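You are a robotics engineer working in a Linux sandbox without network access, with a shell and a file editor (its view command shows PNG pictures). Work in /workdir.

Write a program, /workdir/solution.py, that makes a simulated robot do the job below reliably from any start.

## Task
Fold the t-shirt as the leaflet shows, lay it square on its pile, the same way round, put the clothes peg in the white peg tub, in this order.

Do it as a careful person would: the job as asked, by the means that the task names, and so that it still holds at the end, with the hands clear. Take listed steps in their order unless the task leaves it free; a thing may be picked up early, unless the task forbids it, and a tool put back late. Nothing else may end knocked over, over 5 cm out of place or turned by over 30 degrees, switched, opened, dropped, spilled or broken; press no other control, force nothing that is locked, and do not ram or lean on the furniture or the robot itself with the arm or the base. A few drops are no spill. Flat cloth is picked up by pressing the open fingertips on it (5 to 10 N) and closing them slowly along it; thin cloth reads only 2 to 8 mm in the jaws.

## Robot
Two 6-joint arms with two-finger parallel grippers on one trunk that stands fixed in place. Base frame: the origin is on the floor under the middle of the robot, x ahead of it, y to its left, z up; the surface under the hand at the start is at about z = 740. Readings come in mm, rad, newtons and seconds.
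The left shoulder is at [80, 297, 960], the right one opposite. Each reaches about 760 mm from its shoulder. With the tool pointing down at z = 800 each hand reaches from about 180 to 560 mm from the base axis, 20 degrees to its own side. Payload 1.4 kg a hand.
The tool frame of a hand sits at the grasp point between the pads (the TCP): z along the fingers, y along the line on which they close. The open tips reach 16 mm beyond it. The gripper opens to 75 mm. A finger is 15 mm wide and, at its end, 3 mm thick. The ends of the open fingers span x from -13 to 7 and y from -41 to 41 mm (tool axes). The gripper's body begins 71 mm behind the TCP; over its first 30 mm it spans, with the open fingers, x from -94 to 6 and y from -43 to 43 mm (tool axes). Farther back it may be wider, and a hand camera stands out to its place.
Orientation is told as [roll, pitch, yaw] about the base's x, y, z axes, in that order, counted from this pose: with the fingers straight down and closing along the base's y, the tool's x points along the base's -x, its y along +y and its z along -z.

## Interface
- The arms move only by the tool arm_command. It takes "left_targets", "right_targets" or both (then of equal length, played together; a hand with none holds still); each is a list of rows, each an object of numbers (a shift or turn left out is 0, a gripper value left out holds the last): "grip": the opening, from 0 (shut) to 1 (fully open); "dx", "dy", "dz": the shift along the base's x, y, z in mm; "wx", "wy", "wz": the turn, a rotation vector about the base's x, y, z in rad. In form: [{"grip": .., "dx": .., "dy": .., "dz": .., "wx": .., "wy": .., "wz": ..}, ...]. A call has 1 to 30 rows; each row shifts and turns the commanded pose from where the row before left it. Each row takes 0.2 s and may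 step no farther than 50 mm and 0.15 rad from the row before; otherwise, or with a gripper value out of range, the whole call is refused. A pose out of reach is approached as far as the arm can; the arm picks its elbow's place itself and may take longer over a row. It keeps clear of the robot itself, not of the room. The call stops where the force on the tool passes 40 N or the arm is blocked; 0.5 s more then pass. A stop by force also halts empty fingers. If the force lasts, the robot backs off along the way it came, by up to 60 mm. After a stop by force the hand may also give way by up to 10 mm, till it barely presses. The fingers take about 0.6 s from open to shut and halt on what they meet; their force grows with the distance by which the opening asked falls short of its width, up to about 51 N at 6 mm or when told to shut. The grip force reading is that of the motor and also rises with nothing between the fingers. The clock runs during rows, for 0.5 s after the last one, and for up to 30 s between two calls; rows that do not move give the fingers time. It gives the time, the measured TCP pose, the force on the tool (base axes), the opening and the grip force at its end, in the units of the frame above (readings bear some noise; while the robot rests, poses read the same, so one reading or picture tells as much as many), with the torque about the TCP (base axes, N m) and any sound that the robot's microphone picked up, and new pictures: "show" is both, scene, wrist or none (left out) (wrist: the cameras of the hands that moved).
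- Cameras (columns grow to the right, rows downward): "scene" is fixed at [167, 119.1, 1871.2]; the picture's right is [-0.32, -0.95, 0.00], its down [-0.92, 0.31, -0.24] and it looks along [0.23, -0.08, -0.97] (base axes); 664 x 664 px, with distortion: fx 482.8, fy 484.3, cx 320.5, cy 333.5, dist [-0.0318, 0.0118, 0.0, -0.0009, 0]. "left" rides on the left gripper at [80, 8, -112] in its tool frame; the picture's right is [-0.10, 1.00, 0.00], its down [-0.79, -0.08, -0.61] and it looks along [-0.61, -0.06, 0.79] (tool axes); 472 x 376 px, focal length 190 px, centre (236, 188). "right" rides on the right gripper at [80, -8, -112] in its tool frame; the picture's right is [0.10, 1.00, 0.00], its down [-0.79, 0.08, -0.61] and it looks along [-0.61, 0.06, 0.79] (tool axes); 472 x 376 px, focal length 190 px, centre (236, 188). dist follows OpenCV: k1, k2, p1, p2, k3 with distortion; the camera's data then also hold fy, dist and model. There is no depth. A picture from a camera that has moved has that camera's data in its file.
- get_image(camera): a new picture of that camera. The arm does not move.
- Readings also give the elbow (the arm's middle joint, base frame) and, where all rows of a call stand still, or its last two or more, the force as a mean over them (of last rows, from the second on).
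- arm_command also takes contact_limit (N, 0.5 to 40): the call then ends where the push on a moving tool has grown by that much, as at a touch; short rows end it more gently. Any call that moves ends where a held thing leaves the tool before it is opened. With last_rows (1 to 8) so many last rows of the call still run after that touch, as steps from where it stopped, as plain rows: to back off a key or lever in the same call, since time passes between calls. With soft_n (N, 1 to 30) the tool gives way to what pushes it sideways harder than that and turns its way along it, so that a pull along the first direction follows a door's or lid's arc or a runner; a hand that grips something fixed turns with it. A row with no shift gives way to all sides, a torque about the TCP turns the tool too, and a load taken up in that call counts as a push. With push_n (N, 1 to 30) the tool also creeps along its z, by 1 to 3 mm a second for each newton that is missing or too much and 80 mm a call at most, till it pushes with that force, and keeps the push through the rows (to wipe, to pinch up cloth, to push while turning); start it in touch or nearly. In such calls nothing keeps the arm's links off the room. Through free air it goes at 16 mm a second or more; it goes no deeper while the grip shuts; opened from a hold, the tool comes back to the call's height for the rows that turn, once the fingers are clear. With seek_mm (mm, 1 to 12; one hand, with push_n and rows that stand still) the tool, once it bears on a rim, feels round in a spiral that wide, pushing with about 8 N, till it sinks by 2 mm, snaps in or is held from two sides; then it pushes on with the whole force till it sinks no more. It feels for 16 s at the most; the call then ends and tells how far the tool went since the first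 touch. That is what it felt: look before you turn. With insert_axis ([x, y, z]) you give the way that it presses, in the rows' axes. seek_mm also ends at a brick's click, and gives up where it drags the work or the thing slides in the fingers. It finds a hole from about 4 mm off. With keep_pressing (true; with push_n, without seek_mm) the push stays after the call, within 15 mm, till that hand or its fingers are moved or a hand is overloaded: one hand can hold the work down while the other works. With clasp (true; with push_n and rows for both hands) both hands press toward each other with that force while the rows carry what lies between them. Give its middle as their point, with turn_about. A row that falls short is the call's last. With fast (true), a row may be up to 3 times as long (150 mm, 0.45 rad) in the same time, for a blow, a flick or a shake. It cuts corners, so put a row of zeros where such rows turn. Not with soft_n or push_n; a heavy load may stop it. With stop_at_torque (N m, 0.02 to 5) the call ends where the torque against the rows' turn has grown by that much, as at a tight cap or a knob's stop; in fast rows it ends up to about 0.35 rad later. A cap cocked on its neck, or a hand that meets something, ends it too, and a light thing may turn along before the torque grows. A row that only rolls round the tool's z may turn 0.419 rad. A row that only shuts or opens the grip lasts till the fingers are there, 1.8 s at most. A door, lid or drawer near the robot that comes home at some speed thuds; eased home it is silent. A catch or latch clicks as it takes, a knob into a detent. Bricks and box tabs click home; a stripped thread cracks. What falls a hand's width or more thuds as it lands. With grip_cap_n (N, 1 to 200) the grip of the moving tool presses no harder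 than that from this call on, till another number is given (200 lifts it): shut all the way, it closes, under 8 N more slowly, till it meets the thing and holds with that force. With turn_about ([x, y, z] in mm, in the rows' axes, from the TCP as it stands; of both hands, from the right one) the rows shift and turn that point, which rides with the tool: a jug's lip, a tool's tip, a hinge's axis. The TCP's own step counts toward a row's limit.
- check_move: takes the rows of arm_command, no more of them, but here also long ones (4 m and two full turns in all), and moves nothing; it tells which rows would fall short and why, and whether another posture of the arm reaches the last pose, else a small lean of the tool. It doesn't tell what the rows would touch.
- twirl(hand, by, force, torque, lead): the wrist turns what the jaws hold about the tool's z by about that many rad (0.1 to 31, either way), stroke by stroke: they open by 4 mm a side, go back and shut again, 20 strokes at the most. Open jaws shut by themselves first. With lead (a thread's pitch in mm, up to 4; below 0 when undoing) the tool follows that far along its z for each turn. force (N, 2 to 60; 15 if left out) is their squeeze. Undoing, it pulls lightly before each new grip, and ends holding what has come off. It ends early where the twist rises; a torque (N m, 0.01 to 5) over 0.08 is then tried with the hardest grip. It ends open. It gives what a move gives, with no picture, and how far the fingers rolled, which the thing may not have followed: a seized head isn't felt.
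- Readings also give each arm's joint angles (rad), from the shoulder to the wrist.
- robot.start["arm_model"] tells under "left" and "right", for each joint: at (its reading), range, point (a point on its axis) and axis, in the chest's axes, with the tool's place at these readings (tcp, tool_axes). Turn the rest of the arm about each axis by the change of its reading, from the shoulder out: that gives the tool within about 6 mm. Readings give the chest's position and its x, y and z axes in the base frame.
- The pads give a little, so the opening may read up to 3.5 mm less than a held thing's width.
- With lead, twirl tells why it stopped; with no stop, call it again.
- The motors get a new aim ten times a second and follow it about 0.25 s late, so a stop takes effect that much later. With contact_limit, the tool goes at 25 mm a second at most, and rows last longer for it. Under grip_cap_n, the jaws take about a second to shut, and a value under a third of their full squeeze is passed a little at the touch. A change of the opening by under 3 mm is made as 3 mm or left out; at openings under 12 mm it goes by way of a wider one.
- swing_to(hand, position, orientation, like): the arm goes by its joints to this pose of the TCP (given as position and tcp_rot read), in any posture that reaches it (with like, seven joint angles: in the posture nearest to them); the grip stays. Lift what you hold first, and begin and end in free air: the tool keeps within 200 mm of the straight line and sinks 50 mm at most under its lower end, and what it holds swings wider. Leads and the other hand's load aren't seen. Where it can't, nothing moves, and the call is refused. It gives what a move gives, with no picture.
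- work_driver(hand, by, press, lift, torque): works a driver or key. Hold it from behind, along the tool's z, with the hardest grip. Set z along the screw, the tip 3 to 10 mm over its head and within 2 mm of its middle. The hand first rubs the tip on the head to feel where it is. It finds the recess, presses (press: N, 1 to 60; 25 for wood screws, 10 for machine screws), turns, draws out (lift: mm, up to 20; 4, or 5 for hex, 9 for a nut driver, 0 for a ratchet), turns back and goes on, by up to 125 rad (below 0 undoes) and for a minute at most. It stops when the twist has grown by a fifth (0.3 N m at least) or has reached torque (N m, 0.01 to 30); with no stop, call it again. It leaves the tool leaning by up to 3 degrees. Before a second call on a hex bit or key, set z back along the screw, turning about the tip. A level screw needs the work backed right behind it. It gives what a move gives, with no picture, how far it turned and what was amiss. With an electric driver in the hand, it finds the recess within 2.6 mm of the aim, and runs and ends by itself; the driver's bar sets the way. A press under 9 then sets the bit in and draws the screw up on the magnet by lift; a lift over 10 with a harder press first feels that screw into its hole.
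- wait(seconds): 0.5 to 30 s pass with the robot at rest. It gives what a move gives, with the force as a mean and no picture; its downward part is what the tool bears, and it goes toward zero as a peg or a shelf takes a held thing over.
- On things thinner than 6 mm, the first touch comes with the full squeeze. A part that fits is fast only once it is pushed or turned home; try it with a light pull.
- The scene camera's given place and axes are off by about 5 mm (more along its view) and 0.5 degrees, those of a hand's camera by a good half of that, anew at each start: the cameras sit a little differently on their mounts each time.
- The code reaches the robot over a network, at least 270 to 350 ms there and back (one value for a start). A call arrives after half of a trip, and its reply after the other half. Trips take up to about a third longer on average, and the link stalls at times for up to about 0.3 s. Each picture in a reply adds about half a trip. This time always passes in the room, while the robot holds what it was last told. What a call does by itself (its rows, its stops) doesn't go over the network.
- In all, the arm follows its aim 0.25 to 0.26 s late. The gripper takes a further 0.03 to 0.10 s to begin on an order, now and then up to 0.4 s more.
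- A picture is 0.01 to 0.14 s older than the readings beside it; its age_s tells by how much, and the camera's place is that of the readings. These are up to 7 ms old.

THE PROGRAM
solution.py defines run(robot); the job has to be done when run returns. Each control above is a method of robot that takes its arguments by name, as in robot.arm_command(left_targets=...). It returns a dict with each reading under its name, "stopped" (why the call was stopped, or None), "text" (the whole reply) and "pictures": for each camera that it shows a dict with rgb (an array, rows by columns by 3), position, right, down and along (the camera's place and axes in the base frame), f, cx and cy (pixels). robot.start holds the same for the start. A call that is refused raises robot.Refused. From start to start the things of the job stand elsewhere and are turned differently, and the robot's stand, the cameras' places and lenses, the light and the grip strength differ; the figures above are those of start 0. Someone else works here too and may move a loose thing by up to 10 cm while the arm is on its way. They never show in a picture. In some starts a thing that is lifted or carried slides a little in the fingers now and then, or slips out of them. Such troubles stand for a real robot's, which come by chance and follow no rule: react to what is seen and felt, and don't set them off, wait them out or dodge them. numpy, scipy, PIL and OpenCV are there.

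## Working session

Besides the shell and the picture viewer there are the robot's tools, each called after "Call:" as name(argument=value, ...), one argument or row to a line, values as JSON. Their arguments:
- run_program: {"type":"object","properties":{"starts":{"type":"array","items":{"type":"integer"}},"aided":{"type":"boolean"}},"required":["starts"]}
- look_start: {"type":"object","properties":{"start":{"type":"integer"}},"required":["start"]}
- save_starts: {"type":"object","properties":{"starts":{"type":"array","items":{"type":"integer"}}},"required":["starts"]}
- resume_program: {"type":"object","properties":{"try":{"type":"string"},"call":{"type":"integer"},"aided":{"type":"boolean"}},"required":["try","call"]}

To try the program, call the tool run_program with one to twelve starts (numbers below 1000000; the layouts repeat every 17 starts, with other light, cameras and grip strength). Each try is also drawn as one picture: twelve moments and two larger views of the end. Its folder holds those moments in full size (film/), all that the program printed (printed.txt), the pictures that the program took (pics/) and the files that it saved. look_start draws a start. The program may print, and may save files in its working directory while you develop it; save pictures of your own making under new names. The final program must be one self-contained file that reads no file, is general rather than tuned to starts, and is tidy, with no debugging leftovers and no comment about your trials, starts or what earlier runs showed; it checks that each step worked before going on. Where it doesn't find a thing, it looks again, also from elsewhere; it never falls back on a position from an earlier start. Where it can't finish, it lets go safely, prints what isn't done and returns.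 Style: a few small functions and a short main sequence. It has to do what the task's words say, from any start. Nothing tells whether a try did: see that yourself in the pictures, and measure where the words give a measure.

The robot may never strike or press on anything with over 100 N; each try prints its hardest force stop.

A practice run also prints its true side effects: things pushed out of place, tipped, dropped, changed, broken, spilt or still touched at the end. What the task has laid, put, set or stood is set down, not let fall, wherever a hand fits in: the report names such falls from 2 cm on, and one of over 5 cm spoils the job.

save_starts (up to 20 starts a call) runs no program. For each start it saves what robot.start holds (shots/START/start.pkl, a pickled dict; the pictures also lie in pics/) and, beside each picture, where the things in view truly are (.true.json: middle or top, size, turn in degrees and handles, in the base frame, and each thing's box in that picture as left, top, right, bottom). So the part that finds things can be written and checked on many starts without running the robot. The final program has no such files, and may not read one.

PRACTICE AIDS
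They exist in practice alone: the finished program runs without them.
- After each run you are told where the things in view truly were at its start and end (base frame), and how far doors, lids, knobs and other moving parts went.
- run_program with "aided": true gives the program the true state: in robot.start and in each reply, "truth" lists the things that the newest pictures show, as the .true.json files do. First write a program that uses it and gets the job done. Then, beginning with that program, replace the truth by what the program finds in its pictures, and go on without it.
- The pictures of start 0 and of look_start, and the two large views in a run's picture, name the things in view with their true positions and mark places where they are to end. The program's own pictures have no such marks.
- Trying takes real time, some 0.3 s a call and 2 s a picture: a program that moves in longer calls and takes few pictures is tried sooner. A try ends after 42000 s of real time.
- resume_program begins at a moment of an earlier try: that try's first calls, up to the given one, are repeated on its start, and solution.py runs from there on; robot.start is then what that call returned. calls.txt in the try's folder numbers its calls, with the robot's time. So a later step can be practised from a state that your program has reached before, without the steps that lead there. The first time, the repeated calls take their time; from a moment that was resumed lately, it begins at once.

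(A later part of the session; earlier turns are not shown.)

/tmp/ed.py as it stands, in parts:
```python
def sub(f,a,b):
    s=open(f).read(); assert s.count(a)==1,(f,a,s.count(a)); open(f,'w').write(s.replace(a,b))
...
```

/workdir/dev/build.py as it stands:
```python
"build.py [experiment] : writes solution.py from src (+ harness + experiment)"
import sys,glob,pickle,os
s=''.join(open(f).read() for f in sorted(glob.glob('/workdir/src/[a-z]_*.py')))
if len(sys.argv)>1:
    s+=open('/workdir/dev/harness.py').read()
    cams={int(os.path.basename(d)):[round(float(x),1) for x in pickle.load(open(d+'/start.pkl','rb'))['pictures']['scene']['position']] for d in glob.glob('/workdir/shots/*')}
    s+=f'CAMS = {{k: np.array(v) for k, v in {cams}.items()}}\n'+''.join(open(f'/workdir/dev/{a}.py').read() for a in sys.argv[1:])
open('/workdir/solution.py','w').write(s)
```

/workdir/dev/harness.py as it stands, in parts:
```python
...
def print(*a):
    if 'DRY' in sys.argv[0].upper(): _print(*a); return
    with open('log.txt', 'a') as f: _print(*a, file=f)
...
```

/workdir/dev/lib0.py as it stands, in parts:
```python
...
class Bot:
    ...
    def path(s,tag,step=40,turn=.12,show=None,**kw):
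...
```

```bash
cd /workdir; sed -n 300,405p src/a_core.py
```

```text
        self.told = np.array(picture['position'], float), np.array([picture[k] for k in ('right', 'down', 'along')], float).T
        self.locate()

    def locate(self):
        """Set the camera's place and axes, and how they would move with each calibration value."""
        place, axes = self.told
        if self.arm is None:
            error = self.body.scene_error
            self.place, self.axes, self.moves = place + error[:3], turn(error[3:]) @ axes, np.eye(6)
            return
        error = self.arm.error
        told_tcp, told_tool = self.arm.chain(self.q)[:2]
        tcp, tool, points, hinges = self.arm.chain(self.q + error[:6])
        place = tcp + tool @ (error[9:12] + told_tool.T @ (place - told_tcp))
        self.place, self.axes = place + error[6:9], tool @ turn(error[12:]) @ told_tool.T @ axes
        none = np.zeros((3, 3))
        self.moves = np.block([[np.cross(hinges, place - points).T, np.eye(3), tool, none], [hinges.T, none, none, tool]])

    def rays(self, pixels):
        flat = cv2.undistortPoints(np.asarray(pixels, float).reshape(-1, 1, 2), self.lens, self.distortion).reshape(-1, 2)
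        return np.c_[flat, np.ones(len(flat))] @ self.axes.T

    def ground(self, pixels, height):
        """Where the pixels lie if they are at that height."""
        rays = self.rays(pixels)
        return (self.place + rays * ((height - self.place[2]) / np.minimum(rays[:, 2:], -0.05)))[:, :2]

    def pixels(self, places):
        x, y, z = np.moveaxis((places - self.place) @ self.axes, -1, 0)
        x, y = x / np.maximum(z, 1e-3), y / np.maximum(z, 1e-3)
        k1, k2, p1, p2, k3 = self.distortion
        r2 = np.minimum(x * x + y * y, 4)
        swell = 1 + r2 * (k1 + r2 * (k2 + r2 * k3))
        x, y = x * swell + 2 * p1 * x * y + p2 * (r2 + 2 * x * x), y * swell + p1 * (r2 + 2 * y * y) + 2 * p2 * x * y
        found = np.stack([self.lens[0, 0] * x + self.lens[0, 2], self.lens[1, 1] * y + self.lens[1, 2]], -1)
        return np.where((z > 1)[..., None], np.clip(found, -99, 9999), -99)

    def sample(self, image, places):
        """An image of this camera, read at a grid of places."""
        return cv2.remap(image.astype(np.float32), self.pixels(places).astype(np.float32), None, cv2.INTER_LINEAR)

    def blue(self):
        red, _, blue = np.moveaxis(self.rgb, -1, 0)
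        return blue > 1.25 * red + 8

    def wood(self):
        red, green, blue = np.moveaxis(self.rgb, -1, 0)
        return (red > 1.2 * blue) & (green > 1.05 * blue) & (red > 58) & (green > 0.68 * red)

    def red(self):
        """Pixels of a red hue, be they dark or pink with glare.  The table tells the cast of the light."""
        cast = np.median(np.r_[self.rgb[self.wood()], [WOOD]], axis=0) / WOOD
        red, green, blue = np.moveaxis(self.rgb * cast[0] / cast, -1, 0)
        return (red > 1.3 * green + 8) & (green - blue < 0.22 * (red - blue))

    def fiery(self):
        return self.red() | (self.rgb[..., 0] > 1.9 * self.rgb[..., 1] + 10)

    def cloth_votes(self):
        """1 for pixels of blue cloth, -1 for those of the table."""
        return 1.0 * self.blue() - self.wood()

    def print_votes(self):
        """1 for pixels that are paler than the cloth, -1 for those of plain cloth."""
        light, blue = self.rgb.sum(-1), self.blue()
        return 1.0 * (~blue & (light > 1.3 * np.median(np.r_[light[blue], 0]))) - blue

    def pale(self):
        """Pixels that are clearly paler than the table, whatever the cast of the light."""
        paleness = np.log((self.rgb[..., 2] + 5) / (self.rgb[..., 0] + 5))
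        return (paleness > np.percentile(np.r_[paleness[self.wood()], 0], 18) + 0.17) & ~self.blue()

    def table(self):
        """Pixels of the table's own colour, and the glare into which that fades without an edge."""
        own = self.wood() & ~self.pale()
        light = np.log(cv2.GaussianBlur(self.rgb, (0, 0), 0.8) + 20)
        smooth = cv2.morphologyEx(light, cv2.MORPH_GRADIENT, np.ones((3, 3), np.uint8)).max(-1) < 0.07
        areas = cv2.connectedComponents(np.uint8(smooth), connectivity=4)[1]
        bare = smooth & (np.bincount(areas.ravel(), own.ravel() - 0.1) > 50)[areas]
        return own | (cv2.morphologyEx(np.uint8(bare), cv2.MORPH_CLOSE, np.ones((5, 5), np.uint8)) > 0)

    def white(self):
        return self.pale() & ~self.table()

    def white_votes(self):
        """1 for plain white pixels, less near print, -1 for those of the table or of blue cloth, 0 for dark or red ones."""
        light, near = self.rgb.sum(-1), np.ones((7, 7), np.uint8)
        inked = cv2.dilate(np.uint8(light < 0.68 * cv2.morphologyEx(light, cv2.MORPH_CLOSE, near)), near)
        peg = cv2.dilate(np.uint8(self.red()), np.ones((11, 11), np.uint8))
        return np.where(self.white(), 1 - 1.5 * inked, -1) * (1 - peg) * (light > 0.42 * np.median(np.r_[light[self.wood()], 0]))

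    def outline(self):
        """Pixels where blue cloth borders on the table, and for each a pixel just beyond the border."""
        warmth, near = self.rgb[..., 0] - self.rgb[..., 2], np.ones((5, 5), np.uint8)
        level = warmth - (cv2.dilate(warmth, near) + cv2.erode(warmth, near)) / 2
        table = np.uint8(self.table() & ~self.blue())
        shadow = cv2.dilate(table, np.ones((21, 21), np.uint8)) & (self.rgb[..., 0] > 1.3 * self.rgb[..., 2] + 3) & (self.rgb[..., 0] < 60)
        cloth = cv2.dilate(np.uint8(self.blue()), np.ones((11, 11), np.uint8)) & (warmth < -2)      # rounded edges look grey
        border = (cv2.dilate(cloth, near) & cv2.dilate(table | shadow, np.ones((7, 7), np.uint8))) > 0
        border[:3] = border[-3:] = border[:, :3] = border[:, -3:] = False
        found = []
        for step in (1, 0), (0, 1):
            beside = np.roll(level, (-step[1], -step[0]), (0, 1))
            rows, columns = np.nonzero(border & (level * beside < 0))
            share = level[rows, columns] / (level - beside)[rows, columns]
            found.append(np.c_[columns, rows] + share[:, None] * step)
```

```bash
cd /workdir; cat src/c_shirt.py
```

```text
# ---------------------------------------------------------------- folding

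def flip_in(body, arm, shirt, fold, lying, point, out, bite, peak, least, lift=0):
    """Pinch a point of the shirt's edge, whose part lies in the given frame, and turn it over the fold line."""
    inner, inward = point - bite * out, -arm.side * shirt.axes[1]
    place = lying.world(inner)
    end = at(shirt.world((inner[0], arm.side * (2 * fold + 8) - inner[1])), TABLE + 12 + lift)
    first, last = lying.heading + bearing(out) - arm.side * 90, shirt.heading - bearing(out) + arm.side * 90
    tilt = arm.tilt_for([end + at(30 * inward, 10)], last, least)
    start = arm.tilt_for([at(lying.world(point), height) for height in (CLOTH, CLOTH + 60)], first, max(least, tilt - 20))
    put_aside(body, *(other for other in body.arms if other is not arm))
    pinch(body, {arm: (place, out @ lying.axes, hand_axes(first, start))}, bite + 4, flat=True)
    body.move({arm: arch(arm, end, hand_axes(last, max(tilt, start - 10)), peak * (abs(inner[1]) - fold))}, step=40, settle=True)
    held = arm.holds(0.8)
    let_go(body, {arm: inward}, 25, 26 if lift else 30, 15 if lift else 12)
    return held


def find_sleeve(body, arm, shirt):
    """The frame in which the pattern's sleeve lies on the real one, which the first flip has drawn along."""
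    side = arm.side
    guess = Frame(Frame(shirt.world((305, side * 225)), shirt.heading + side * 10).world((-340, -side * 245)), shirt.heading + side * 10)
    outline = outline_of(look(body, {arm: (at(shirt.world((330, side * 225)), TABLE + 170), 0, -5)}))
    return refit(guess, (SLEEVE * [1, side])[::side], outline)[0]


def fold_side(body, arm, shirt, fold):
    """Turn one side in along v = fold: first by its lower edge, then by the cuff of its sleeve."""
    mirror = np.array([1, arm.side])
    edge = (shirt, (60, 182) * mirror, (0, 1) * mirror)
    cuff = ((376, 281) - 35 * unit(32)) * mirror, unit(122) * mirror
    if not (any(flip_in(body, arm, shirt, fold, *edge, bite, 0.7, -25) for bite in (36, 40, 44))
            and any(flip_in(body, arm, shirt, fold - 5 + arm.side, find_sleeve(body, arm, shirt), *cuff, bite, 0.8, 0, 6 * (arm.side < 0))
                    for bite in (35, 39, 43))):
        raise Trouble(f'the {arm.name} side of the t-shirt could not be picked up')


def measure_strip(body, strip, length=480):
    """The middle and size of the shirt with both sides in."""
    views = [view for u, tilt in ((-150, -12), (min(90, 520 - strip.origin[0]), -8), (-130, -16))
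             for view in look_at(body, strip, u, tilt=tilt)]
    strip, size, seen = fit_box(strip, (length, WIDTH), outline_of(views, 16))
    if seen < 0.4 or abs(size[1] - WIDTH) > 35:
        raise Trouble('the sides of the t-shirt did not stay in')
    return strip, size


def fold_sides(body, shirt):
    """Sides and sleeves in; the second fold makes up for where the first has come to lie."""
    fold_side(body, body.left, shirt, WIDTH / 2 - 1)
    views = look_at(body, shirt, 90, tilt=-12) + look_at(body, shirt, 330)
    shirt, _ = refit(shirt, SHIRT[len(HALF_SHIRT) - 5:], outline_of(views))
    places, facing = outline_of(views, 12)
    across = shirt.local(places)[facing @ shirt.axes[1] > 0.8, 1]
    edge = np.median(np.r_[WIDTH / 2, across[np.abs(across - WIDTH / 2) < 35]])
    fold_side(body, body.right, shirt, np.clip(WIDTH - 1 - edge, WIDTH / 2 - 6, WIDTH / 2 + 6))
    return measure_strip(body, Frame(shirt.world((240, 0)), shirt.heading))


def make_room(body, strip, size):
    """Slide the strip to where both hands can work at its hem."""
    hem = strip.world((-size[0] / 2, 0))
    shift = np.array([max(285 - hem[0], 0), min(10 - hem[1], -15)])
    if shift[0] < 10 and shift[1] > -25:
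        return strip, size
    aims = {}
    for arm in body.arms:
        tip, heading = at(strip.world((40, arm.side * 78)), TABLE + 5), -arm.side * 35
        aims[arm] = Goal(tip, hand_axes(heading, arm.tilt_for([tip + at(shift, 0), tip + 60 * UP], heading, 20)), 0.25)
    hover(body, aims, TABLE + 18)
    body.move({arm: [aim, Goal(push=4), Goal(push=4), Goal(aim.tip + at(shift, 0), push=4), Goal(push=4),
                     Goal(aim.tip + at(shift, 15)), Goal(aim.tip + at(shift, 55))] for arm, aim in aims.items()}, step=18)
    return measure_strip(body, Frame(strip.origin + shift, strip.heading), size[0])


def pinch_end(body, end, corners, bite, lean, thickness):
    """Pinch both corners of an end, deeper each time, till the jaws hold that much cloth; tells how deep.

    The end's frame points into the cloth; corners gives each hand its v, its heading from that frame's, and its tilt.
    """
    body.travel({arm: Goal(at(end.world((50, 1.3 * v)), TABLE + 150), hand_axes(end.heading + heading, tilt))
                 for arm, (v, heading, tilt) in corners.items()})
    empty, bites = body.arms, {}
    for more, share in (0, 1), (4, 0.7), (8, 1), (4, 0.3):
        bites.update({arm: bite + more for arm in empty})
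        spots = {arm: (end.world((bites[arm], v)), -end.axes[0], hand_axes(end.heading + heading, tilt, -np.sign(heading) * share * lean))
                 for arm, (v, heading, tilt) in corners.items() if arm in empty}
        pinch(body, spots, bite + 7 + thickness / 4 + 1.5 * more, thickness)
        body.move({arm: [Goal(arm.goal.tip + 10 * UP), Goal()] for arm in empty})
        empty = [arm for arm in empty if not arm.holds(0.8 if more else 2.4)]
        if not empty:
            return bites
        let_go(body, {arm: -end.axes[0] for arm in empty}, 0, 30, 14)
    raise Trouble('the end of the t-shirt could not be picked up')


def holding(arm, frame, u, v, height, tilt, lean):
    """The goal of a hand that holds the hem at its side of a frame's middle line, with the nearer finger leaned down."""
    return Goal(at(frame.world((u, arm.side * v)), TABLE + height), hand_axes(frame.heading - arm.side * 90, tilt, arm.side * lean))


def fold_hem(body, strip, size):
    """Hem up to the collar.  Lifting the hem draws the collar nearer, so it is looked for on the way."""
    hem, v = Frame(strip.world((-size[0] / 2, 0)), strip.heading), size[1] / 2 - 26
    tilts = {arm: 28 - arm.side * max(hem.origin[1] / 7, -12) for arm in body.arms}
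    bites = pinch_end(body, hem, {arm: (arm.side * v, -arm.side * 90, tilts[arm]) for arm in body.arms}, 28, 9, 2)
    back, v = 200 - hem.origin[0], v + 7
    way = (28, 60, 7), (back + 45, 170, 8), (back, 240, 15), (back + 90, 215, 8), (back + 180, 150, 0)
    body.move({arm: [holding(arm, hem, u, v, height, tilts[arm], lean) for u, height, lean in way] for arm in body.arms},
              step=38, show='wrist', settle=True)
    outline = outline_of(body.views())
    neck, seen = max((refit(Frame(hem.world((-drawn, 0)), hem.heading), NECK, outline) for drawn in (110, 150, 190, 230, 270)),
                     key=lambda fit: fit[1])
    if seen < 0.3 or not all(arm.holds(0.8) for arm in body.arms):
        raise Trouble('the hem could not be brought up to the collar')
    top = Frame(neck.world((482, 0)), hem.heading + np.degrees(hem.local(neck.world((482, 0)))[1] / 400))
    ways = {}
    for arm, bite in bites.items():
        lean = next((lean for lean in range(-15, 45, 5) if arm.reaches(*holding(arm, top, 35 - bite, v, 34, tilts[arm], lean)[:2])), 45)
        ways[arm] = [holding(arm, top, -bite - ahead, v, height, tilts[arm], lean) for ahead, height in ((35, 74), (0, 24))]
    body.move(ways, step=26, settle=True)
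    let_go(body, {arm: top.axes[0] for arm in body.arms}, 35)
    return Frame(top.world((-120, 0)), top.heading)


# ---------------------------------------------------------------- from the table to the pile

def measure_pack(body, pack, spread=15):
    """The middle and size of the folded shirt on the table."""
    views = look_at(body, Frame(pack.origin, 0), -70, tilt=-12)
    for u, tilt, enough in (40, -8, 0.6), (-10, -12, 0.6), (90, -8, 0):
        views += look_at(body, Frame(pack.origin, 0), u, tilt=tilt)
        guess, score = spot(views, View.cloth_votes, box(240, WIDTH), pack.heading + np.arange(-spread, spread + 1, 5),
                            pack.origin[0] + [-110, 110], pack.origin[1] + [-110, 110], [TABLE + 8])
        found, size, seen = fit_box(guess, (240, WIDTH), outline_of(views, 18))
        if score > 0.6 and seen >= enough:
            return found, np.array([np.clip(size[0], 228, 244), size[1]])
    raise Trouble('the folded t-shirt was not found')


def swivel(body, pack, target):
    """Press on the middle of the pack and turn it to the target, a little too far at first since it trails the hand."""
    arm = take_turn(body, pack.origin)
    angle = target.heading - pack.heading
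    angle += np.sign(angle) * (22 if abs(angle) > 90 else 12)
    first = bearing(pack.origin - arm.base) - angle / 2
    start, finish = at(pack.origin, TABLE + 8), at(target.origin, TABLE + 8)
    hover(body, {arm: Goal(start, hand_axes(first, 0), 1.0)}, TABLE + 28)
    body.move({arm: [Goal(start), Goal(push=1.5), Goal(push=3)]}, step=14)
    way = [Goal(start + share * (finish - start), hand_axes(first + share * angle, 0), push=3) for share in (0.25, 0.5, 0.75, 1)]
    untwist = Goal(axes=hand_axes(first + angle - np.sign(angle) * 8, 0), push=3)
    body.move({arm: way + [untwist, Goal(finish + 12 * UP), Goal(finish + 90 * UP)]}, step=42)


def turn_round(body, pack):
    """Turn the pack on the table till its collar end is nearest, so that it lies the right way round once turned over."""
    y = min(15, pack.origin[1] + 90)
    target = Frame((365, y), -19 + y / 8)
    swivel(body, Frame(pack.origin, pack.heading - 180), target)
    for again in True, True, False:
        pack, size = measure_pack(body, target, 45)
        if abs(pack.heading - target.heading) < 15 and np.linalg.norm(pack.origin - target.origin) < 45:
            return pack, size
        if again:
            swivel(body, pack, target)
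    raise Trouble('the folded t-shirt could not be turned round')


def pile_in(views):
    pile, score = spot(views, View.cloth_votes, box(*PILE_SIZE), range(-30, 31, 5), (250, 500), (230, 640), [PILE - 8])
    return pile if score > 0.4 else None


def print_in(views, pile, u, height):
    """The frame of the chest print, four rings round a bar, on a shirt that lies at that height on the pile."""
    rings = [[(0, 0)] + [corner + radius * unit(bearing(-corner) + angle) for radius in (21.5, 17.5) for angle in range(0, 361, 15)]
             for corner in box(53, 55)]
    shape, (x, y) = np.vstack(rings + [(0, 0), box(26, 20)[[0, 1, 2, 3, 0]]]), pile.world((u, 0))
    found, score = spot(views, View.print_votes, shape, pile.heading + np.arange(-18, 19, 2), (x - 50, x + 50), (y - 45, y + 45), [height], 1.5)
    return found if score > 0.27 else None


def over_pile(body, pile, top):
    """Two pictures of the pile from the left hand."""
    put_aside(body, body.right)
    return [view for u in (-45, 75) for view in look(body, {body.left: (at(pile.world((u, 0)), top + 215), 0, -8)})]


def find_pile(body):
    """The frame of the pile's top, with u toward the collar: its outline gives the heading, the print on it the place."""
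    for places, tolerance in ([(290, 400), (300, 300)], 12), ([(300, 510), (400, 400), (240, 380)], 25):
        pile = search(body, 'the pile', pile_in, places)
        views = over_pile(body, pile, PILE)
        pile, size, _ = fit_box(pile, PILE_SIZE, outline_of(views, 6, PILE - 12))
        printed = print_in(views[:1], pile, PILE_PRINT[0], PILE)
        if printed is not None and np.abs(np.r_[size - PILE_SIZE, pile.local(printed.origin) - PILE_PRINT]).max() < tolerance + 3:
            return Frame(Frame(printed.origin, pile.heading + 1).world(-PILE_PRINT), pile.heading + 1)
    raise Trouble('no pile with its collars away from the robot was found')


def offsets(views, pile):
    """By its print: how far beyond its place the shirt lies, how far its collar is to the left, and how it is turned."""
    printed = print_in(views, pile, -10, PILE + 26)
    if printed is None:
        return None
    (u, v), angle = pile.local(printed.origin), printed.heading - pile.heading
    return u - LAID_PRINT, v + 90 * np.radians(angle) + 3, angle


def stretched(arm, tip, heading, tilt, lean):
    """The goal at a place, with the hand turned toward the line of the arm no more than its reach needs.

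    High up the hand leans, which only bends the cloth in its jaws; low down there is room for a tilt alone.
    """
    line, high = bearing(tip[:2] - arm.base), np.clip((tip[2] - PILE - 20) / 140, 0, 1)
    wanted = np.array([heading, tilt, lean])
    utmost = (1 - high) * np.array([line, 72, lean]) + high * np.array([heading, line - heading + 90, -100])
    for share in np.linspace(0, 1, 16):
        goal = Goal(tip, hand_axes(*wanted + share ** np.array([3, 2, 1]) * (utmost - wanted)))
        if arm.reaches(*goal[:2], 0.7):
            break
    return goal


def hand_at(arm, frame, tip, lean):
    """The goal of a hand that holds the pack's fold.  Close to the robot the fingers point toward it, to keep the wrist off it."""
    across = arm.side * tip[1] < -130                      # a hand far over on the other side cannot turn back so far
    heading = 90 + (max(frame.heading, 0) if across else frame.heading)
    tip = np.r_[max(tip[0], NEAREST[arm.name]), tip[1:]]
    return stretched(arm, tip, heading, FOLD_TILT[arm.name], lean + 0.8 * max(UPRIGHT[arm.name] - tip[0], 0))


def carrying(arm, frame, v, middle, lean, skew=(0, 0)):
    """The goal of a hand v beside the middle between the hands; skew is the left hand's lead in u and z."""
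    u, aside, height = middle + arm.side * np.array([skew[0] / 2, v, skew[1] / 2])
    return hand_at(arm, frame, at(frame.world((u, aside)), height), lean)


def carry(body, frame, v, steps, **options):
    body.move({arm: [carrying(arm, frame, v, *step) for step in steps] for arm in body.arms}, **options)
    if not all(arm.holds(0.8) for arm in body.arms):
        raise Trouble('the t-shirt slipped out of the fingers')


def lift_pack(body, pack, size):
    """Lift the pack by the corners of its fold; tells half the distance between the hands, and the length that hangs."""
    fold, v = Frame(pack.world((size[0] / 2, 0)), pack.heading + 180), size[1] / 2 - 18
    bites = pinch_end(body, fold, {arm: (-arm.side * v, -90, FOLD_TILT[arm.name]) for arm in body.arms}, 34, 0, 24)
    span = size[0] - np.mean(list(bites.values()))
    way = (8, TABLE + 50, 0), (40, TABLE + 130, -5), (85, TABLE + 205, -20), (95, PILE + span + 42, -35)
    carry(body, pack, v + 4, [((span - size[0] / 2 - back, 0, height), lean) for back, height, lean in way])
    return v + 4, span


def way_down(body, pile, v, span, farther, lift):
    """Steps from hanging over the pile's far edge to lying on it all but for the fold.  Lifting the left hand swings the collar left."""
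    for short in range(0, 41, 2):                          # the far edge may be beyond the right hand
        over, aside = (111 + farther, 0) + short * unit(208)
        if body.right.reaches(*carrying(body.right, pile, v, (over, aside, PILE + span + 12), -35)[:2], 0.46):
            break
    near, hang = 119 + farther - span, 3 + lift + (12 * (short > 0) - aside) / 1.2
    return [((over + back * (near - over), (1 - back) * aside, PILE + up * span), 41 * back - 35, (-back * (5 + lift / 2), (1 - back) * hang))
            for back, up in ((0.02, 1.21), (0, 1.02), (0.06, 0.88), (0.38, 0.67), (0.68, 0.455), (0.88, 0.26))]


def lay_on_pile(body, pile, v, span):
    """Lay the hanging pack on the pile from the far edge on, which turns it over; it is taken up again if it lands askew."""
    farther, lift = 0, 0
    for tolerance in 12, 16, None:
        way = way_down(body, pile, v, span, farther, lift)
        carry(body, pile, v, way[:1], settle=True)
        carry(body, pile, v, way[1:], step=30, settle=True, show='wrist')
        beyond, aside, _ = offsets([view for view in body.views() if view.arm is body.left], pile) or (15, 0, 0)
        if tolerance is None or max(-beyond, abs(aside)) < tolerance:
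            break
        carry(body, pile, v, way[-2::-1], step=30)
        farther, lift = farther + max(8 - beyond, 0), np.clip(lift - aside / 1.3, -30, 30)
    pull_square(body, pile, v, max(beyond, 0), aside)


def pull_square(body, pile, v, beyond, aside):
    """Draw the shirt to its place by the fold, and let go.  The collar swings toward the hand that draws more."""
    left, right = (pile.local(arm.tip)[0] for arm in body.arms)
    middle, skew = (left + right) / 2, np.clip(left - right + 0.75 * (aside - 3.5), -18, 10)
    room = min(pile.world((middle + arm.side * skew / 2, arm.side * v))[0] - NEAREST[arm.name] for arm in body.arms)
    pull = min(beyond + 7, room - 6)
    for share, height in (0.7, 28), (1, 14):
        carry(body, pile, v, [((middle - share * pull, 0, PILE + height), 6, (skew, 0))], step=12, settle=True)
    let_go(body, {arm: -pile.axes[0] for arm in body.arms}, 16, 26, 20, lambda arm, tip: hand_at(arm, pile, tip, 6))
```

```bash
cd /workdir; cat src/d_peg.py src/e_main.py; cat dev/ed.py; cat dev/dr.sh; ls runs | tail -15
```

```text
# ---------------------------------------------------------------- the peg

def peg_in(views, height=TABLE + 9):
    """The frame of the peg, along its length: a slim red patch that is not part of an orange one."""
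    xs, ys = np.arange(150, 700, 1.5), np.arange(-600, 660, 1.5)
    for view in views:
        red, fiery = (np.uint8(view.sample(mask, grid(xs, ys, height)) > 0.5) for mask in (view.red(), view.fiery()))
        count, labels = cv2.connectedComponents(cv2.dilate(red, np.ones((7, 7), np.uint8)))
        for label in range(1, count):
            rows, columns = np.nonzero(red * (labels == label))
            if len(rows) > max(150, 0.65 * fiery[labels == label].sum()):
                places = np.c_[xs[rows], ys[columns]]
                peg = Frame(places.mean(0), bearing(np.linalg.eigh(np.cov(places.T))[1][:, 1]))
                low, high = np.percentile(peg.local(places), [1, 99], axis=0)
                if 42 < high[0] - low[0] < 100 and 10 < high[1] - low[1] < 42:
                    return Frame(peg.world(((low[0] + high[0]) / 2, 0)), peg.heading)
    return None


def area_of(frame, length, width, height):
    places = grid(np.arange(-length / 2, length / 2, 3), np.arange(-width / 2, width / 2, 3), height)
    places[..., :2] = frame.world(places[..., :2])
    return places


def tub_in(views):
    """The frame of the white tub, along its length.  Unlike glare, it has walls that are darker than its floor."""
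    shape, heights = box(125, 85), [TABLE + 4, TABLE + 31]
    tub, _ = spot(views, View.white_votes, shape, range(0, 180, 10), (250, 690), (100, 650), heights)
    tub, score = spot(views, View.white_votes, shape, tub.heading + np.arange(-9, 10, 3),
                      tub.origin[0] + np.array([-12, 12]), tub.origin[1] + np.array([-12, 12]), heights, 2.0)
    places = area_of(tub, 125, 85, TABLE + 31)
    light = np.concatenate([view.sample(view.rgb.sum(-1), places)[view.sample(view.white(), places) > 0.5] for view in views])
    return tub if score > 0.52 and np.percentile(light, 8) < 0.8 * np.percentile(light, 92) else None


def white_around(view, peg):
    """Whether the peg lies within the tub, which then shows on all its sides."""
    corners = box(96, 42)
    sides = peg.world(np.linspace(corners, np.roll(corners, 1, 0), 20))
    return view.sample(view.white(), np.dstack([sides, np.full(sides.shape[:2], TABLE + 9)])).mean(0).min() > 0.45


def pose_along(arm, thing, height):
    """The goal over a thing with the jaws across its length, leaning no more than the arm needs to reach it and to keep off the robot."""
    outward = bearing(thing.origin - arm.base)
    off = (thing.heading - outward + 90) % 180 - 90
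    sideways = abs(off) > 40
    for slope in np.arange(np.clip(0.35 * (thing.origin[0] - 295), -12 if sideways else -27, 0), 41, 3):
        axes = hand_axes(outward + off, slope * (not sideways), -np.sign(off) * slope * sideways)
        if all(arm.reaches(at(thing.origin, height + above), axes) for above in (0, 60)):
            break
    return Goal(at(thing.origin, height), axes)


def pick_peg(body, peg):
    """Grip the peg with the nearer hand; tells that hand, or None if the peg is not in it."""
    arm = take_turn(body, peg.origin)
    aim = pose_along(arm, peg, TABLE + 4)
    body.travel({arm: Goal(aim.tip + 110 * UP, aim.axes, 0.65)}, show='wrist', settle=True)
    for height, show in (45, 'wrist'), (16, 'none'):
        peg = peg_in(body.views())
        if peg is None or np.linalg.norm(peg.origin - aim.tip[:2]) > 25:
            return None
        aim = pose_along(arm, peg, TABLE + 4)
        body.move({arm: [Goal(aim.tip + (height + 12) * UP, aim.axes), Goal(aim.tip + height * UP)]}, step=20, show=show, settle=True)
    for _ in range(2):
        body.move({arm: [aim]}, step=8, settle=True)
        if arm.tip[2] < aim.tip[2] + 3:
            break
    body.move({arm: [Goal(grip=0.0)] + [Goal()] * 7}, grip_cap_n=25)
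    body.move({arm: [Goal(aim.tip + 50 * UP)]}, step=20)
    if arm.holds(8):
        return arm
    body.move({arm: [Goal(grip=0.65), Goal(aim.tip + 110 * UP)]})
    return None


def bring(body, arm, aim, clear):
    """Carry the peg at the clear height, and look down from just over the aim; tells whether it is still in the hand."""
    body.travel({arm: Goal(at(aim.tip, clear), aim.axes)}, clear, settle=True)
    if arm.holds(8):
        body.move({arm: [Goal(aim.tip + 58 * UP, aim.axes), Goal(aim.tip + 48 * UP)]}, step=20, show='wrist', settle=True)
    if not arm.holds(8):
        body.move({arm: [Goal(grip=1.0)]})
    return arm.grip == 0


def set_down(body, arm, aim):
    """Lower the peg till it rests, let go and back off."""
    body.move({arm: [Goal(aim.tip + 30 * UP, aim.axes), Goal(aim.tip + 16 * UP)]}, step=14, settle=True)
    body.move({arm: [aim, Goal(push=1.0), Goal(push=1.0)]}, step=8)
    body.move({arm: [Goal(None, None, (arm.width + 11) / 75), Goal(), Goal(aim.tip - 45 * aim.axes[:, 2]), Goal(aim.tip + 110 * UP)]}, step=20)


def put_on_table(body, arm):
    """Set the peg down where both hands reach it."""
    aim = pose_along(arm, Frame(HANDOVER, 0), TABLE + 5)
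    if bring(body, arm, aim, TABLE + 70):
        set_down(body, arm, aim)


def find_tub(body):
    """The tub's frame, from close by if what the hand holds does not hide it."""
    tub = search(body, 'the peg tub', tub_in, [(420, 390), (440, 270), (400, 510), (330, 380), (440, 150)])
    close = tub_in(look_down(body, short_of(body, tub.origin), 225))
    return tub if close is None else close


def tub_below(view, tub):
    """Whether white shows where the tub should be, and hardly any table."""
    places = area_of(tub, 101, 67, TABLE + 20)
    white, table = ((view.sample(mask, places) > 0.5).sum() for mask in (view.white(), view.table()))
    return white > 60 and white > 4 * table


def put_in_tub(body, tub):
    """Set the peg down in the tub, once a look from right above shows the tub in its place; tells that place."""
    arm = body.left
    for _ in range(3):
        rim = pose_along(arm, tub, TABLE + 30)
        aim = Goal(at(rim.tip + 22 * rim.axes[:, 2], TABLE + 8), rim.axes)
        if not bring(body, arm, aim, TABLE + 110):
            return tub
        if tub_below(body.views()[0], tub):
            set_down(body, arm, aim)
            return tub
        tub = find_tub(body)
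    raise Trouble('the peg tub does not stay in its place')


def stow_peg(body):
    """Put the peg in the tub, looking for it anew after each move.  The right hand sets it down where the left can take it."""
    places = [(340, -260), (320, -60), (300, -400), (320, 120), (450, 380), (480, -200), (480, 40), (280, 280)]
    tub = find_tub(body)
    for _ in range(8):
        peg = search(body, 'the clothes peg', peg_in, places)
        view = body.views()[0]
        if white_around(view, peg) or (np.all(np.abs(tub.local(peg.origin)) < (35, 28)) and tub_below(view, tub)):
            return
        arm = pick_peg(body, peg)
        if arm is body.right:
            put_on_table(body, arm)
        elif arm is body.left:
            tub = put_in_tub(body, tub)
        places.insert(0, short_of(body, (arm or body.nearer(peg.origin)).tip[:2]))
    raise Trouble('the clothes peg could not be put in the tub')


# ---------------------------------------------------------------- the job

def check_laid(body, pile):
    """Look at the pile again, and tell if the shirt does not lie square on it."""
    views = over_pile(body, pile, PILE + 20)
    found = offsets(views[:1], pile) or offsets(views[1:], pile)
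    if found is None:
        raise Trouble('the t-shirt does not lie face up on its pile')
    if np.abs(found[:2]).max() > 22:
        print('Not done: the t-shirt lies on its pile, but not square.')


def finish(body):
    """Set down whatever the hands still hold, let go, and take them clear."""
    for arm in body.arms:
        if arm.holds(12):
            put_on_table(body, arm)
    full = [arm for arm in body.arms if arm.holds(0.8)]
    if full:
        body.move({arm: [Goal(at(arm.tip, (PILE if arm.tip[1] > 180 else TABLE) + 30))] for arm in full}, step=25)
        body.move({arm: [Goal(grip=0.5), Goal(), Goal(arm.tip + 80 * UP)] for arm in full})
    put_aside(body, *body.arms)


def run(robot):
    body = Body(robot)
    left_to_do = ['fold the t-shirt', 'lay it on its pile', 'put the peg in the tub']
    try:
        strip, size = fold_sides(body, survey(body))
        pack, _ = measure_pack(body, fold_hem(body, *make_room(body, strip, size)))
        left_to_do.pop(0)
        pack, size = turn_round(body, pack)
        pile = find_pile(body)
        lay_on_pile(body, pile, *lift_pack(body, pack, size))
        check_laid(body, pile)
        left_to_do.pop(0)
        stow_peg(body)
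    except (Trouble, robot.Refused) as trouble:
        print(f'Not done: {", ".join(left_to_do)} ({trouble}).')
    finish(body)
def sub(f,a,b):
    s=open(f).read(); assert s.count(a)==1,(f,a,s.count(a)); open(f,'w').write(s.replace(a,b))
def cut(f,a,z,b):
    s=open(f).read(); i=s.index(a); j=s.index(z,i) if z else len(s); open(f,'w').write(s[:i]+b+s[j:])
#!/bin/bash
python /workdir/dev/dry.py "$@" 2>&1 | awk '/==|!!!|short|   q|REFUSED|Error|Trace|pack|strip|File|not done/{print;next} {split($0,a,"miss \\[");split(a[2],b,"]");n=split(b[1],c," ");m=0;for(i=1;i<=n;i++){v=c[i]<0?-c[i]:c[i];if(v>m)m=v}; if(m>6&&$2!="pinch"&&$2!="press"&&$2!="scoop"&&$2!="shove")print}' | cut -c1-170
021_start116
021_start117
022_start104
022_start107
022_start108
022_start117
022_start119
022_start120
022_start123
022_start127
022_start128
022_start130
022_start133
022_start135
024_start133
```

```bash
cd /workdir; cp -r src dev/src_r022; python - <<'E'
import sys; sys.path.insert(0,'dev')
from ed import *
f='src/c_shirt.py'
sub(f,"fold - 5 + arm.side","fold - 8 - arm.side")
sub(f,"119 + farther - span, 3 + lift","119 + farther - span, 7 + lift")
sub(f,"v + 90 * np.radians(angle) + 3, angle","v + 90 * np.radians(angle) - 1, angle")
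sub(f,"pull = min(beyond + 7, room - 6)","pull = min(beyond + 7, 0.4 * beyond + 25, room - 6)")
E
cat dev/harness.py; cat dev/x10.py; cat dev/h2.py | head -60; grep -h "offsets\|on pile" runs/022*/log.txt | cut -c1-200 | head -60
```

```text
# ================================================================ DEV HARNESS
import pickle, time, sys
np.set_printoptions(precision=1, suppress=True, linewidth=170)
LOG = []
_print = print
def print(*a):
    if 'DRY' in sys.argv[0].upper(): _print(*a); return
    with open('log.txt', 'a') as f: _print(*a, file=f)
_move = Body.move
def _logged(self, ways, step=36.0, show='none', settle=False, **options):
    who = getattr(_logged, 'who', None) or sys._getframe(1).f_code.co_name
    ok = _move(self, ways, step, show, settle, **options)
    r = self.reply
    LOG.append(dict(who=who, ok=ok, t=r['t'], T=time.time(), moved=[a.name for a in ways],
                    arms={a.name: dict(q=a.q, order=a.order, aim=a.aim, lag=a.lag, slack=a.slack, tip=a.tip, axes=a.axes, goal=tuple(a.goal), error=a.error, height=a.height_error) for a in self.arms},
                    scene_error=self.scene_error, rep={k: v for k, v in r.items() if k != 'pictures'},
                    pics={c: {k: v for k, v in p.items() if k != 'rgb'} for c, p in r['pictures'].items()}))
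    for a in ways:
        print(f"{len(LOG):3d} {who[:9]:9s} t={r['t']:.1f} T={time.time()%1e5:.0f} {a.name[0]} tip", a.tip, 'miss', a.tip - a.goal.tip, 'F', r[a.name + '_contact_force'], 'w', a.width, a.squeeze, '' if ok else 'NOT OK')
    odd = [l for l in r['text'].split('\n') if any(w in l for w in ('stopped', 'reach', 'leant', 'sound', 'struck', 'thud'))]
    if odd: print('    !!', ' | '.join(odd)[:400])
    pickle.dump(LOG, open('log.pkl', 'wb'))
    return ok
Body.move = _logged
def note(k, v):
    LOG[-1].setdefault('notes', {})[k] = v; pickle.dump(LOG, open('log.pkl', 'wb'))
def true_shirt(reply):
    return ([t for t in reply.get('truth', []) if 'club' in t['name']] or [t for e in LOG[::-1] for t in e['rep'].get('truth', []) if 'club' in t['name']] or [None])[0]
def which(robot):
    p = np.array(robot.start['pictures']['scene']['position'])
    return min(CAMS, key=lambda k: np.abs(CAMS[k] - p).sum())
def stage(body, frame, u0, u1, w=104):
    if type(body.robot).__name__ == 'Fake':
        body.robot.paint([frame.world([(u0, -w), (u1, -w), (u1, w), (u0, w)])])
        true_shirt(body.robot.start)['neck'] = list(frame.world((u1, 0)))
_run = run
def run(robot):
    aided = 'truth' in robot.start
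    if type(robot).__name__ == 'Fake':
        wrap('measure_strip', before=lambda b, s, *a: stage(b, s, -242, 242, 98))
        wrap('measure_pack', before=lambda b, s, *a: stage(b, s, -118, 118, 98))
        wrap('fold_hem', before=lambda b, s, *a: b.robot.paint([Frame(s.world((-242 - 188, 0)), 0).world(np.r_[NECK, [(250, -100), (250, 100)]])]))
        wrap('lay_on_pile', lambda r, b, *a: b.robot.paint([]))
        globals()['check_laid'] = lambda *a: None
        globals()['press'] = lambda b, g, f, p=press: p(b, g, False)
    if aided:
        wrap('pull_square', lambda *a: WATCH.clear(), lambda *a: WATCH.update({'carry', 'let_go'}))
        wrap('check_laid', lambda r, b, p: on_pile(b, p, 'laid'))
    _run(robot)
def wrap(name, after=None, before=None):
    f = globals()[name]
    def g(*a, **k):
        if before: before(*a, **k)
        r = f(*a, **k)
        if after: after(r, *a, **k)
        return r
    globals()[name] = g
def truth_of(body, word):
    for rep in [e['rep'] for e in LOG[::-1]] + [body.robot.start]:
        t = [t for t in rep.get('truth', []) if word in t['name']]
        if t: return max(t, key=lambda t: (t.get('centre') or t['top'])[2])
def tell(body):
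    t = true_shirt(body.reply)
    if t: print('   truth', [np.array(t[k]).astype(int).tolist() for k in ('corners', 'top_z', 'neck', 'own_corners') if k in t])
FAKE = lambda body: type(body.robot).__name__ == 'Fake'
def _survey(shirt, body):
    global CONV, BODY, SHIRT0
    SHIRT0 = shirt; BODY = body; t0 = true_shirt(body.robot.start); print('shirt', shirt.origin, shirt.heading); note('shirt0', (shirt.origin, shirt.heading))
    if t0: T = Frame((t0['own_corners'][0][0], t0['neck'][1]), 0); CONV = lambda p: shirt.world(T.local(p))
wrap('survey', _survey)
def _found(word):
    def f(r, views, *a):
        t = truth_of(BODY, word)
        print('   see', word, r and (r.origin, round(r.heading, 1)), 'true', t and (CONV(t.get('centre') or t['top']), t['yaw']))
    return f
wrap('peg_in', _found('clothes')); wrap('tub_in', _found('peg tub')); wrap('pile_in', _found('folded'))
def _pile(r, body):
    t = truth_of(body, 'folded'); print('   pile', r.origin, round(r.heading, 1), 'true', t and (CONV(t['centre']), t['yaw'] + 90)); note('pilefit', (r.origin, r.heading, None))
wrap('find_pile', _pile)
def _off(r, *a): print('   offsets', r and np.array(r)); note('offsets', r)
wrap('offsets', _off)
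wrap('fit_box', lambda r, *a: print('     box', r[0].origin, round(r[0].heading, 1), r[1], r[2]))
def _strip(r, body, *a): print('   strip', r[0].origin, round(r[0].heading, 1), r[1]); note('strip', (r[0].origin, r[0].heading, r[1]))
wrap('measure_strip', _strip)
def _pack(r, body, *a): print('   pack', r[0].origin, round(r[0].heading, 1), r[1]); note('pack', (r[0].origin, r[0].heading, r[1])); tell(body)
wrap('measure_pack', _pack)
wrap('press', lambda r, b, g, f: f and print('   height', [round(a.height_error, 1) for a in b.arms]))
wrap('tub_below', lambda r, *a: print('   tub_below', r)); wrap('white_around', lambda r, *a: print('   white_around', r))
_spot = spot
def spot(*a, **k):
    r = _spot(*a, **k); print('     spot', a[1].__name__, r[0].origin, r[0].heading, round(r[1], 2)); return r
PILES = {0: (339, 411, 2), 1: (363, 326, 14), 2: (323, 381, -10), 3: (375, 496, -2), 4: (363, 389, 7), 5: (316, 416, -3), 6: (309, 500, 2), 7: (374, 308, 1), 8: (383, 349, 2),
         9: (369, 339, 6), 10: (319, 402, 4), 11: (378, 400, 2), 12: (360, 295, 8), 13: (378, 459, -2), 14: (333, 454, 9), 15: (316, 404, -7), 16: (359, 338, 7)}
WATCH = set()
_inner = Body.move
def _watched(self, ways, step=36.0, show='none', settle=False, **options):
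    who = sys._getframe(1).f_code.co_name
    if show == 'none' and who in WATCH: show = 'both'
    _logged.who = who
    return _inner(self, ways, step, show, settle, **options)
Body.move = _watched
def on_pile(body, pile, tag):
    put_aside(body, body.right)
    body.travel({body.left: Goal(np.array([330., 60, 1000]), hand_axes(-45, 0), 1.0)}, 950, show='scene', settle=True)
    t = truth_of(body, 'folded'); true = Frame(CONV(t['centre']), t['yaw'] + 90 + SHIRT0.heading) if t and t['centre'][2] > 760 else pile
    note('pile', (true.origin, true.heading)); note('tag', tag); s = true_shirt(body.reply)
    if 'corners' in s:
        c = true.local([CONV(p) for p in s['corners']]); print('   on pile', tag, 'middle', c.mean(0), 'corners', c.round().ravel(), 'top', s['top_z'], 'neck', true.local(CONV(s['neck'])), 'fit', true.local(pile.origin))
    else: print('   on pile', s)
   offsets [54.7 -3.2 -2. ]
   offsets [11.8 -1.7 -2. ]
   on pile laid middle [ 0.2 -5.5] corners [-118.   89. -115.  -94.  116. -107.  118.   91.] top 818.0 neck [123.3  -2.6] fit [ 0.7 -0.6]
   offsets [22.4 -3.9  0. ]
   offsets [7.2 2.9 2. ]
   on pile laid middle [-3.1 -3.2] corners [-118.   94. -111.  -93.  106. -116.  111.  102.] top 815.0 neck [122.8   7.4] fit [-0.9 -1.1]
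   offsets [ 23.1 -21.8  -6. ]
   offsets [ 26.1 -14.1  -2. ]
   offsets [  2.2 -10.4  -2. ]
   on pile laid middle [ -1.4 -11.5] corners [ 104.   92. -112.   92. -101.  -98.  103. -133.] top 820.0 neck [121.7 -10.3] fit [ 0.7 -4.3]
   offsets [25.9 -5.9 -2. ]
   offsets [ 9.1 -1.9  0. ]
   on pile laid middle [ 1.1 -8.2] corners [-112.   95. -106. -104.  105. -116.  117.   92.] top 820.0 neck [121.9  -2.3] fit [ 1.  -1.9]
   offsets [28.  -3.8 -4. ]
   offsets [5.5 1.7 0. ]
   on pile laid middle [-3.9  3.6] corners [ 110.  108. -117.   99. -121.  -88.  112. -105.] top 818.0 neck [121.3   6.8] fit [0.7 1.9]
   offsets [33.4  4.   4. ]
   offsets [-0.1  9.1  2. ]
   on pile laid middle [-11.5   1.3] corners [ 104.  114. -126.   90. -129.  -87.  105. -112.] top 815.0 neck [118.1  10.7] fit [-2.6  1.9]
   offsets [30.7 -3.7 -2. ]
   offsets [ 5.1 -3.9 -2. ]
   on pile laid middle [-5.9 -5.1] corners [ 112.   95. -122.  100. -125.  -96.  110. -119.] top 815.0 neck [123.2  -6.1] fit [-0.7 -0.2]
   offsets [32.5  2.6  0. ]
   offsets [-0.6 -6.  -4. ]
   on pile laid middle [-8.6 -2.7] corners [ 113.   94. -121.   92. -135.  -84.  108. -113.] top 819.0 neck [122.8  -9.3] fit [-0.4  2.5]
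   offsets [ 35. -10.  -4.]
   offsets [-2.2 -5.  -4. ]
   on pile laid middle [-7.7 -6.7] corners [ 120.   76. -124.   95. -127.  -88.  100. -110.] top 817.0 neck [112.7  -8.8] fit [-2.1  2.8]
   offsets [31.  -5.2 -6. ]
   offsets [ 5.5  3.  -2. ]
   on pile laid middle [-1.9 -3.2] corners [-116.   95. -114.  -87.  106. -114.  116.   93.] top 823.0 neck [118.1  -0.1] fit [ 2.2 -0.3]
   offsets [ 23.8 -12.6  -4. ]
   offsets [24.7 -6.6 -4. ]
   offsets [11.9 -3.4 -6. ]
   on pile laid middle [3.8 5. ] corners [ 116.  108.  -98.  112. -112.  -74.  109. -126.] top 817.0 neck [127.   -3.9] fit [ 2. -0.]
   offsets [46.7 -5.8  0. ]
   offsets [-13.6  -7.6  -2. ]
   on pile laid middle [-20.4  -5.8] corners [  99.   87. -135.   88. -139.  -90.   94. -108.] top 820.0 neck [99.1 -5.1] fit [-4.   1.8]
```

```bash
cd /workdir; python dev/build.py h2 x10; cat dev/x10.py; timeout 550 dev/dr.sh 0 | tail -20; python -c "print([(s,s%17) for s in range(1003,1020)])"
```

```text
_run = run
def run(robot):
    aided = 'truth' in robot.start
    if type(robot).__name__ == 'Fake':
        wrap('measure_strip', before=lambda b, s, *a: stage(b, s, -242, 242, 98))
        wrap('measure_pack', before=lambda b, s, *a: stage(b, s, -118, 118, 98))
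        wrap('fold_hem', before=lambda b, s, *a: b.robot.paint([Frame(s.world((-242 - 188, 0)), 0).world(np.r_[NECK, [(250, -100), (250, 100)]])]))
        wrap('lay_on_pile', lambda r, b, *a: b.robot.paint([]))
        globals()['check_laid'] = lambda *a: None
        globals()['press'] = lambda b, g, f, p=press: p(b, g, False)
    if aided:
        wrap('pull_square', lambda *a: WATCH.clear(), lambda *a: WATCH.update({'carry', 'let_go'}))
        wrap('check_laid', lambda r, b, p: on_pile(b, p, 'laid'))
    _run(robot)
== start 0
   strip [412.9  31.1] 0.0 [480.4 197.6]
   strip [524.5  10.8] 0.0 [481.7 197.4]
   pack [449.2  11.8] 0.1 [228.  197.6]
 66 swivel    t=185.6 T=51911 l tip [442.8  14.8 737.5] miss [ -6.4   3.  -10.5] F [0, 0, 0] w 75.0 0 
   pack [361.3  16.3] -17.1 [228.3 197.5]
   q peg set (np.float64(407.0098430029453), np.float64(7.97263015013292), np.float64(-179.99659739065856)) [407.    8.  760.9] tub (584.0, 408.0, -105.0)
   q peg set (np.float64(587.4944824484039), np.float64(403.7337564297975), np.float64(-103.9853420987883)) [583.5 404.7 763.6] tub (584.0, 408.0, -105.0)
== time 328.5
[(1003, 0), (1004, 1), (1005, 2), (1006, 3), (1007, 4), (1008, 5), (1009, 6), (1010, 7), (1011, 8), (1012, 9), (1013, 10), (1014, 11), (1015, 12), (1016, 13), (1017, 14), (1018, 15), (1019, 16)]
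```

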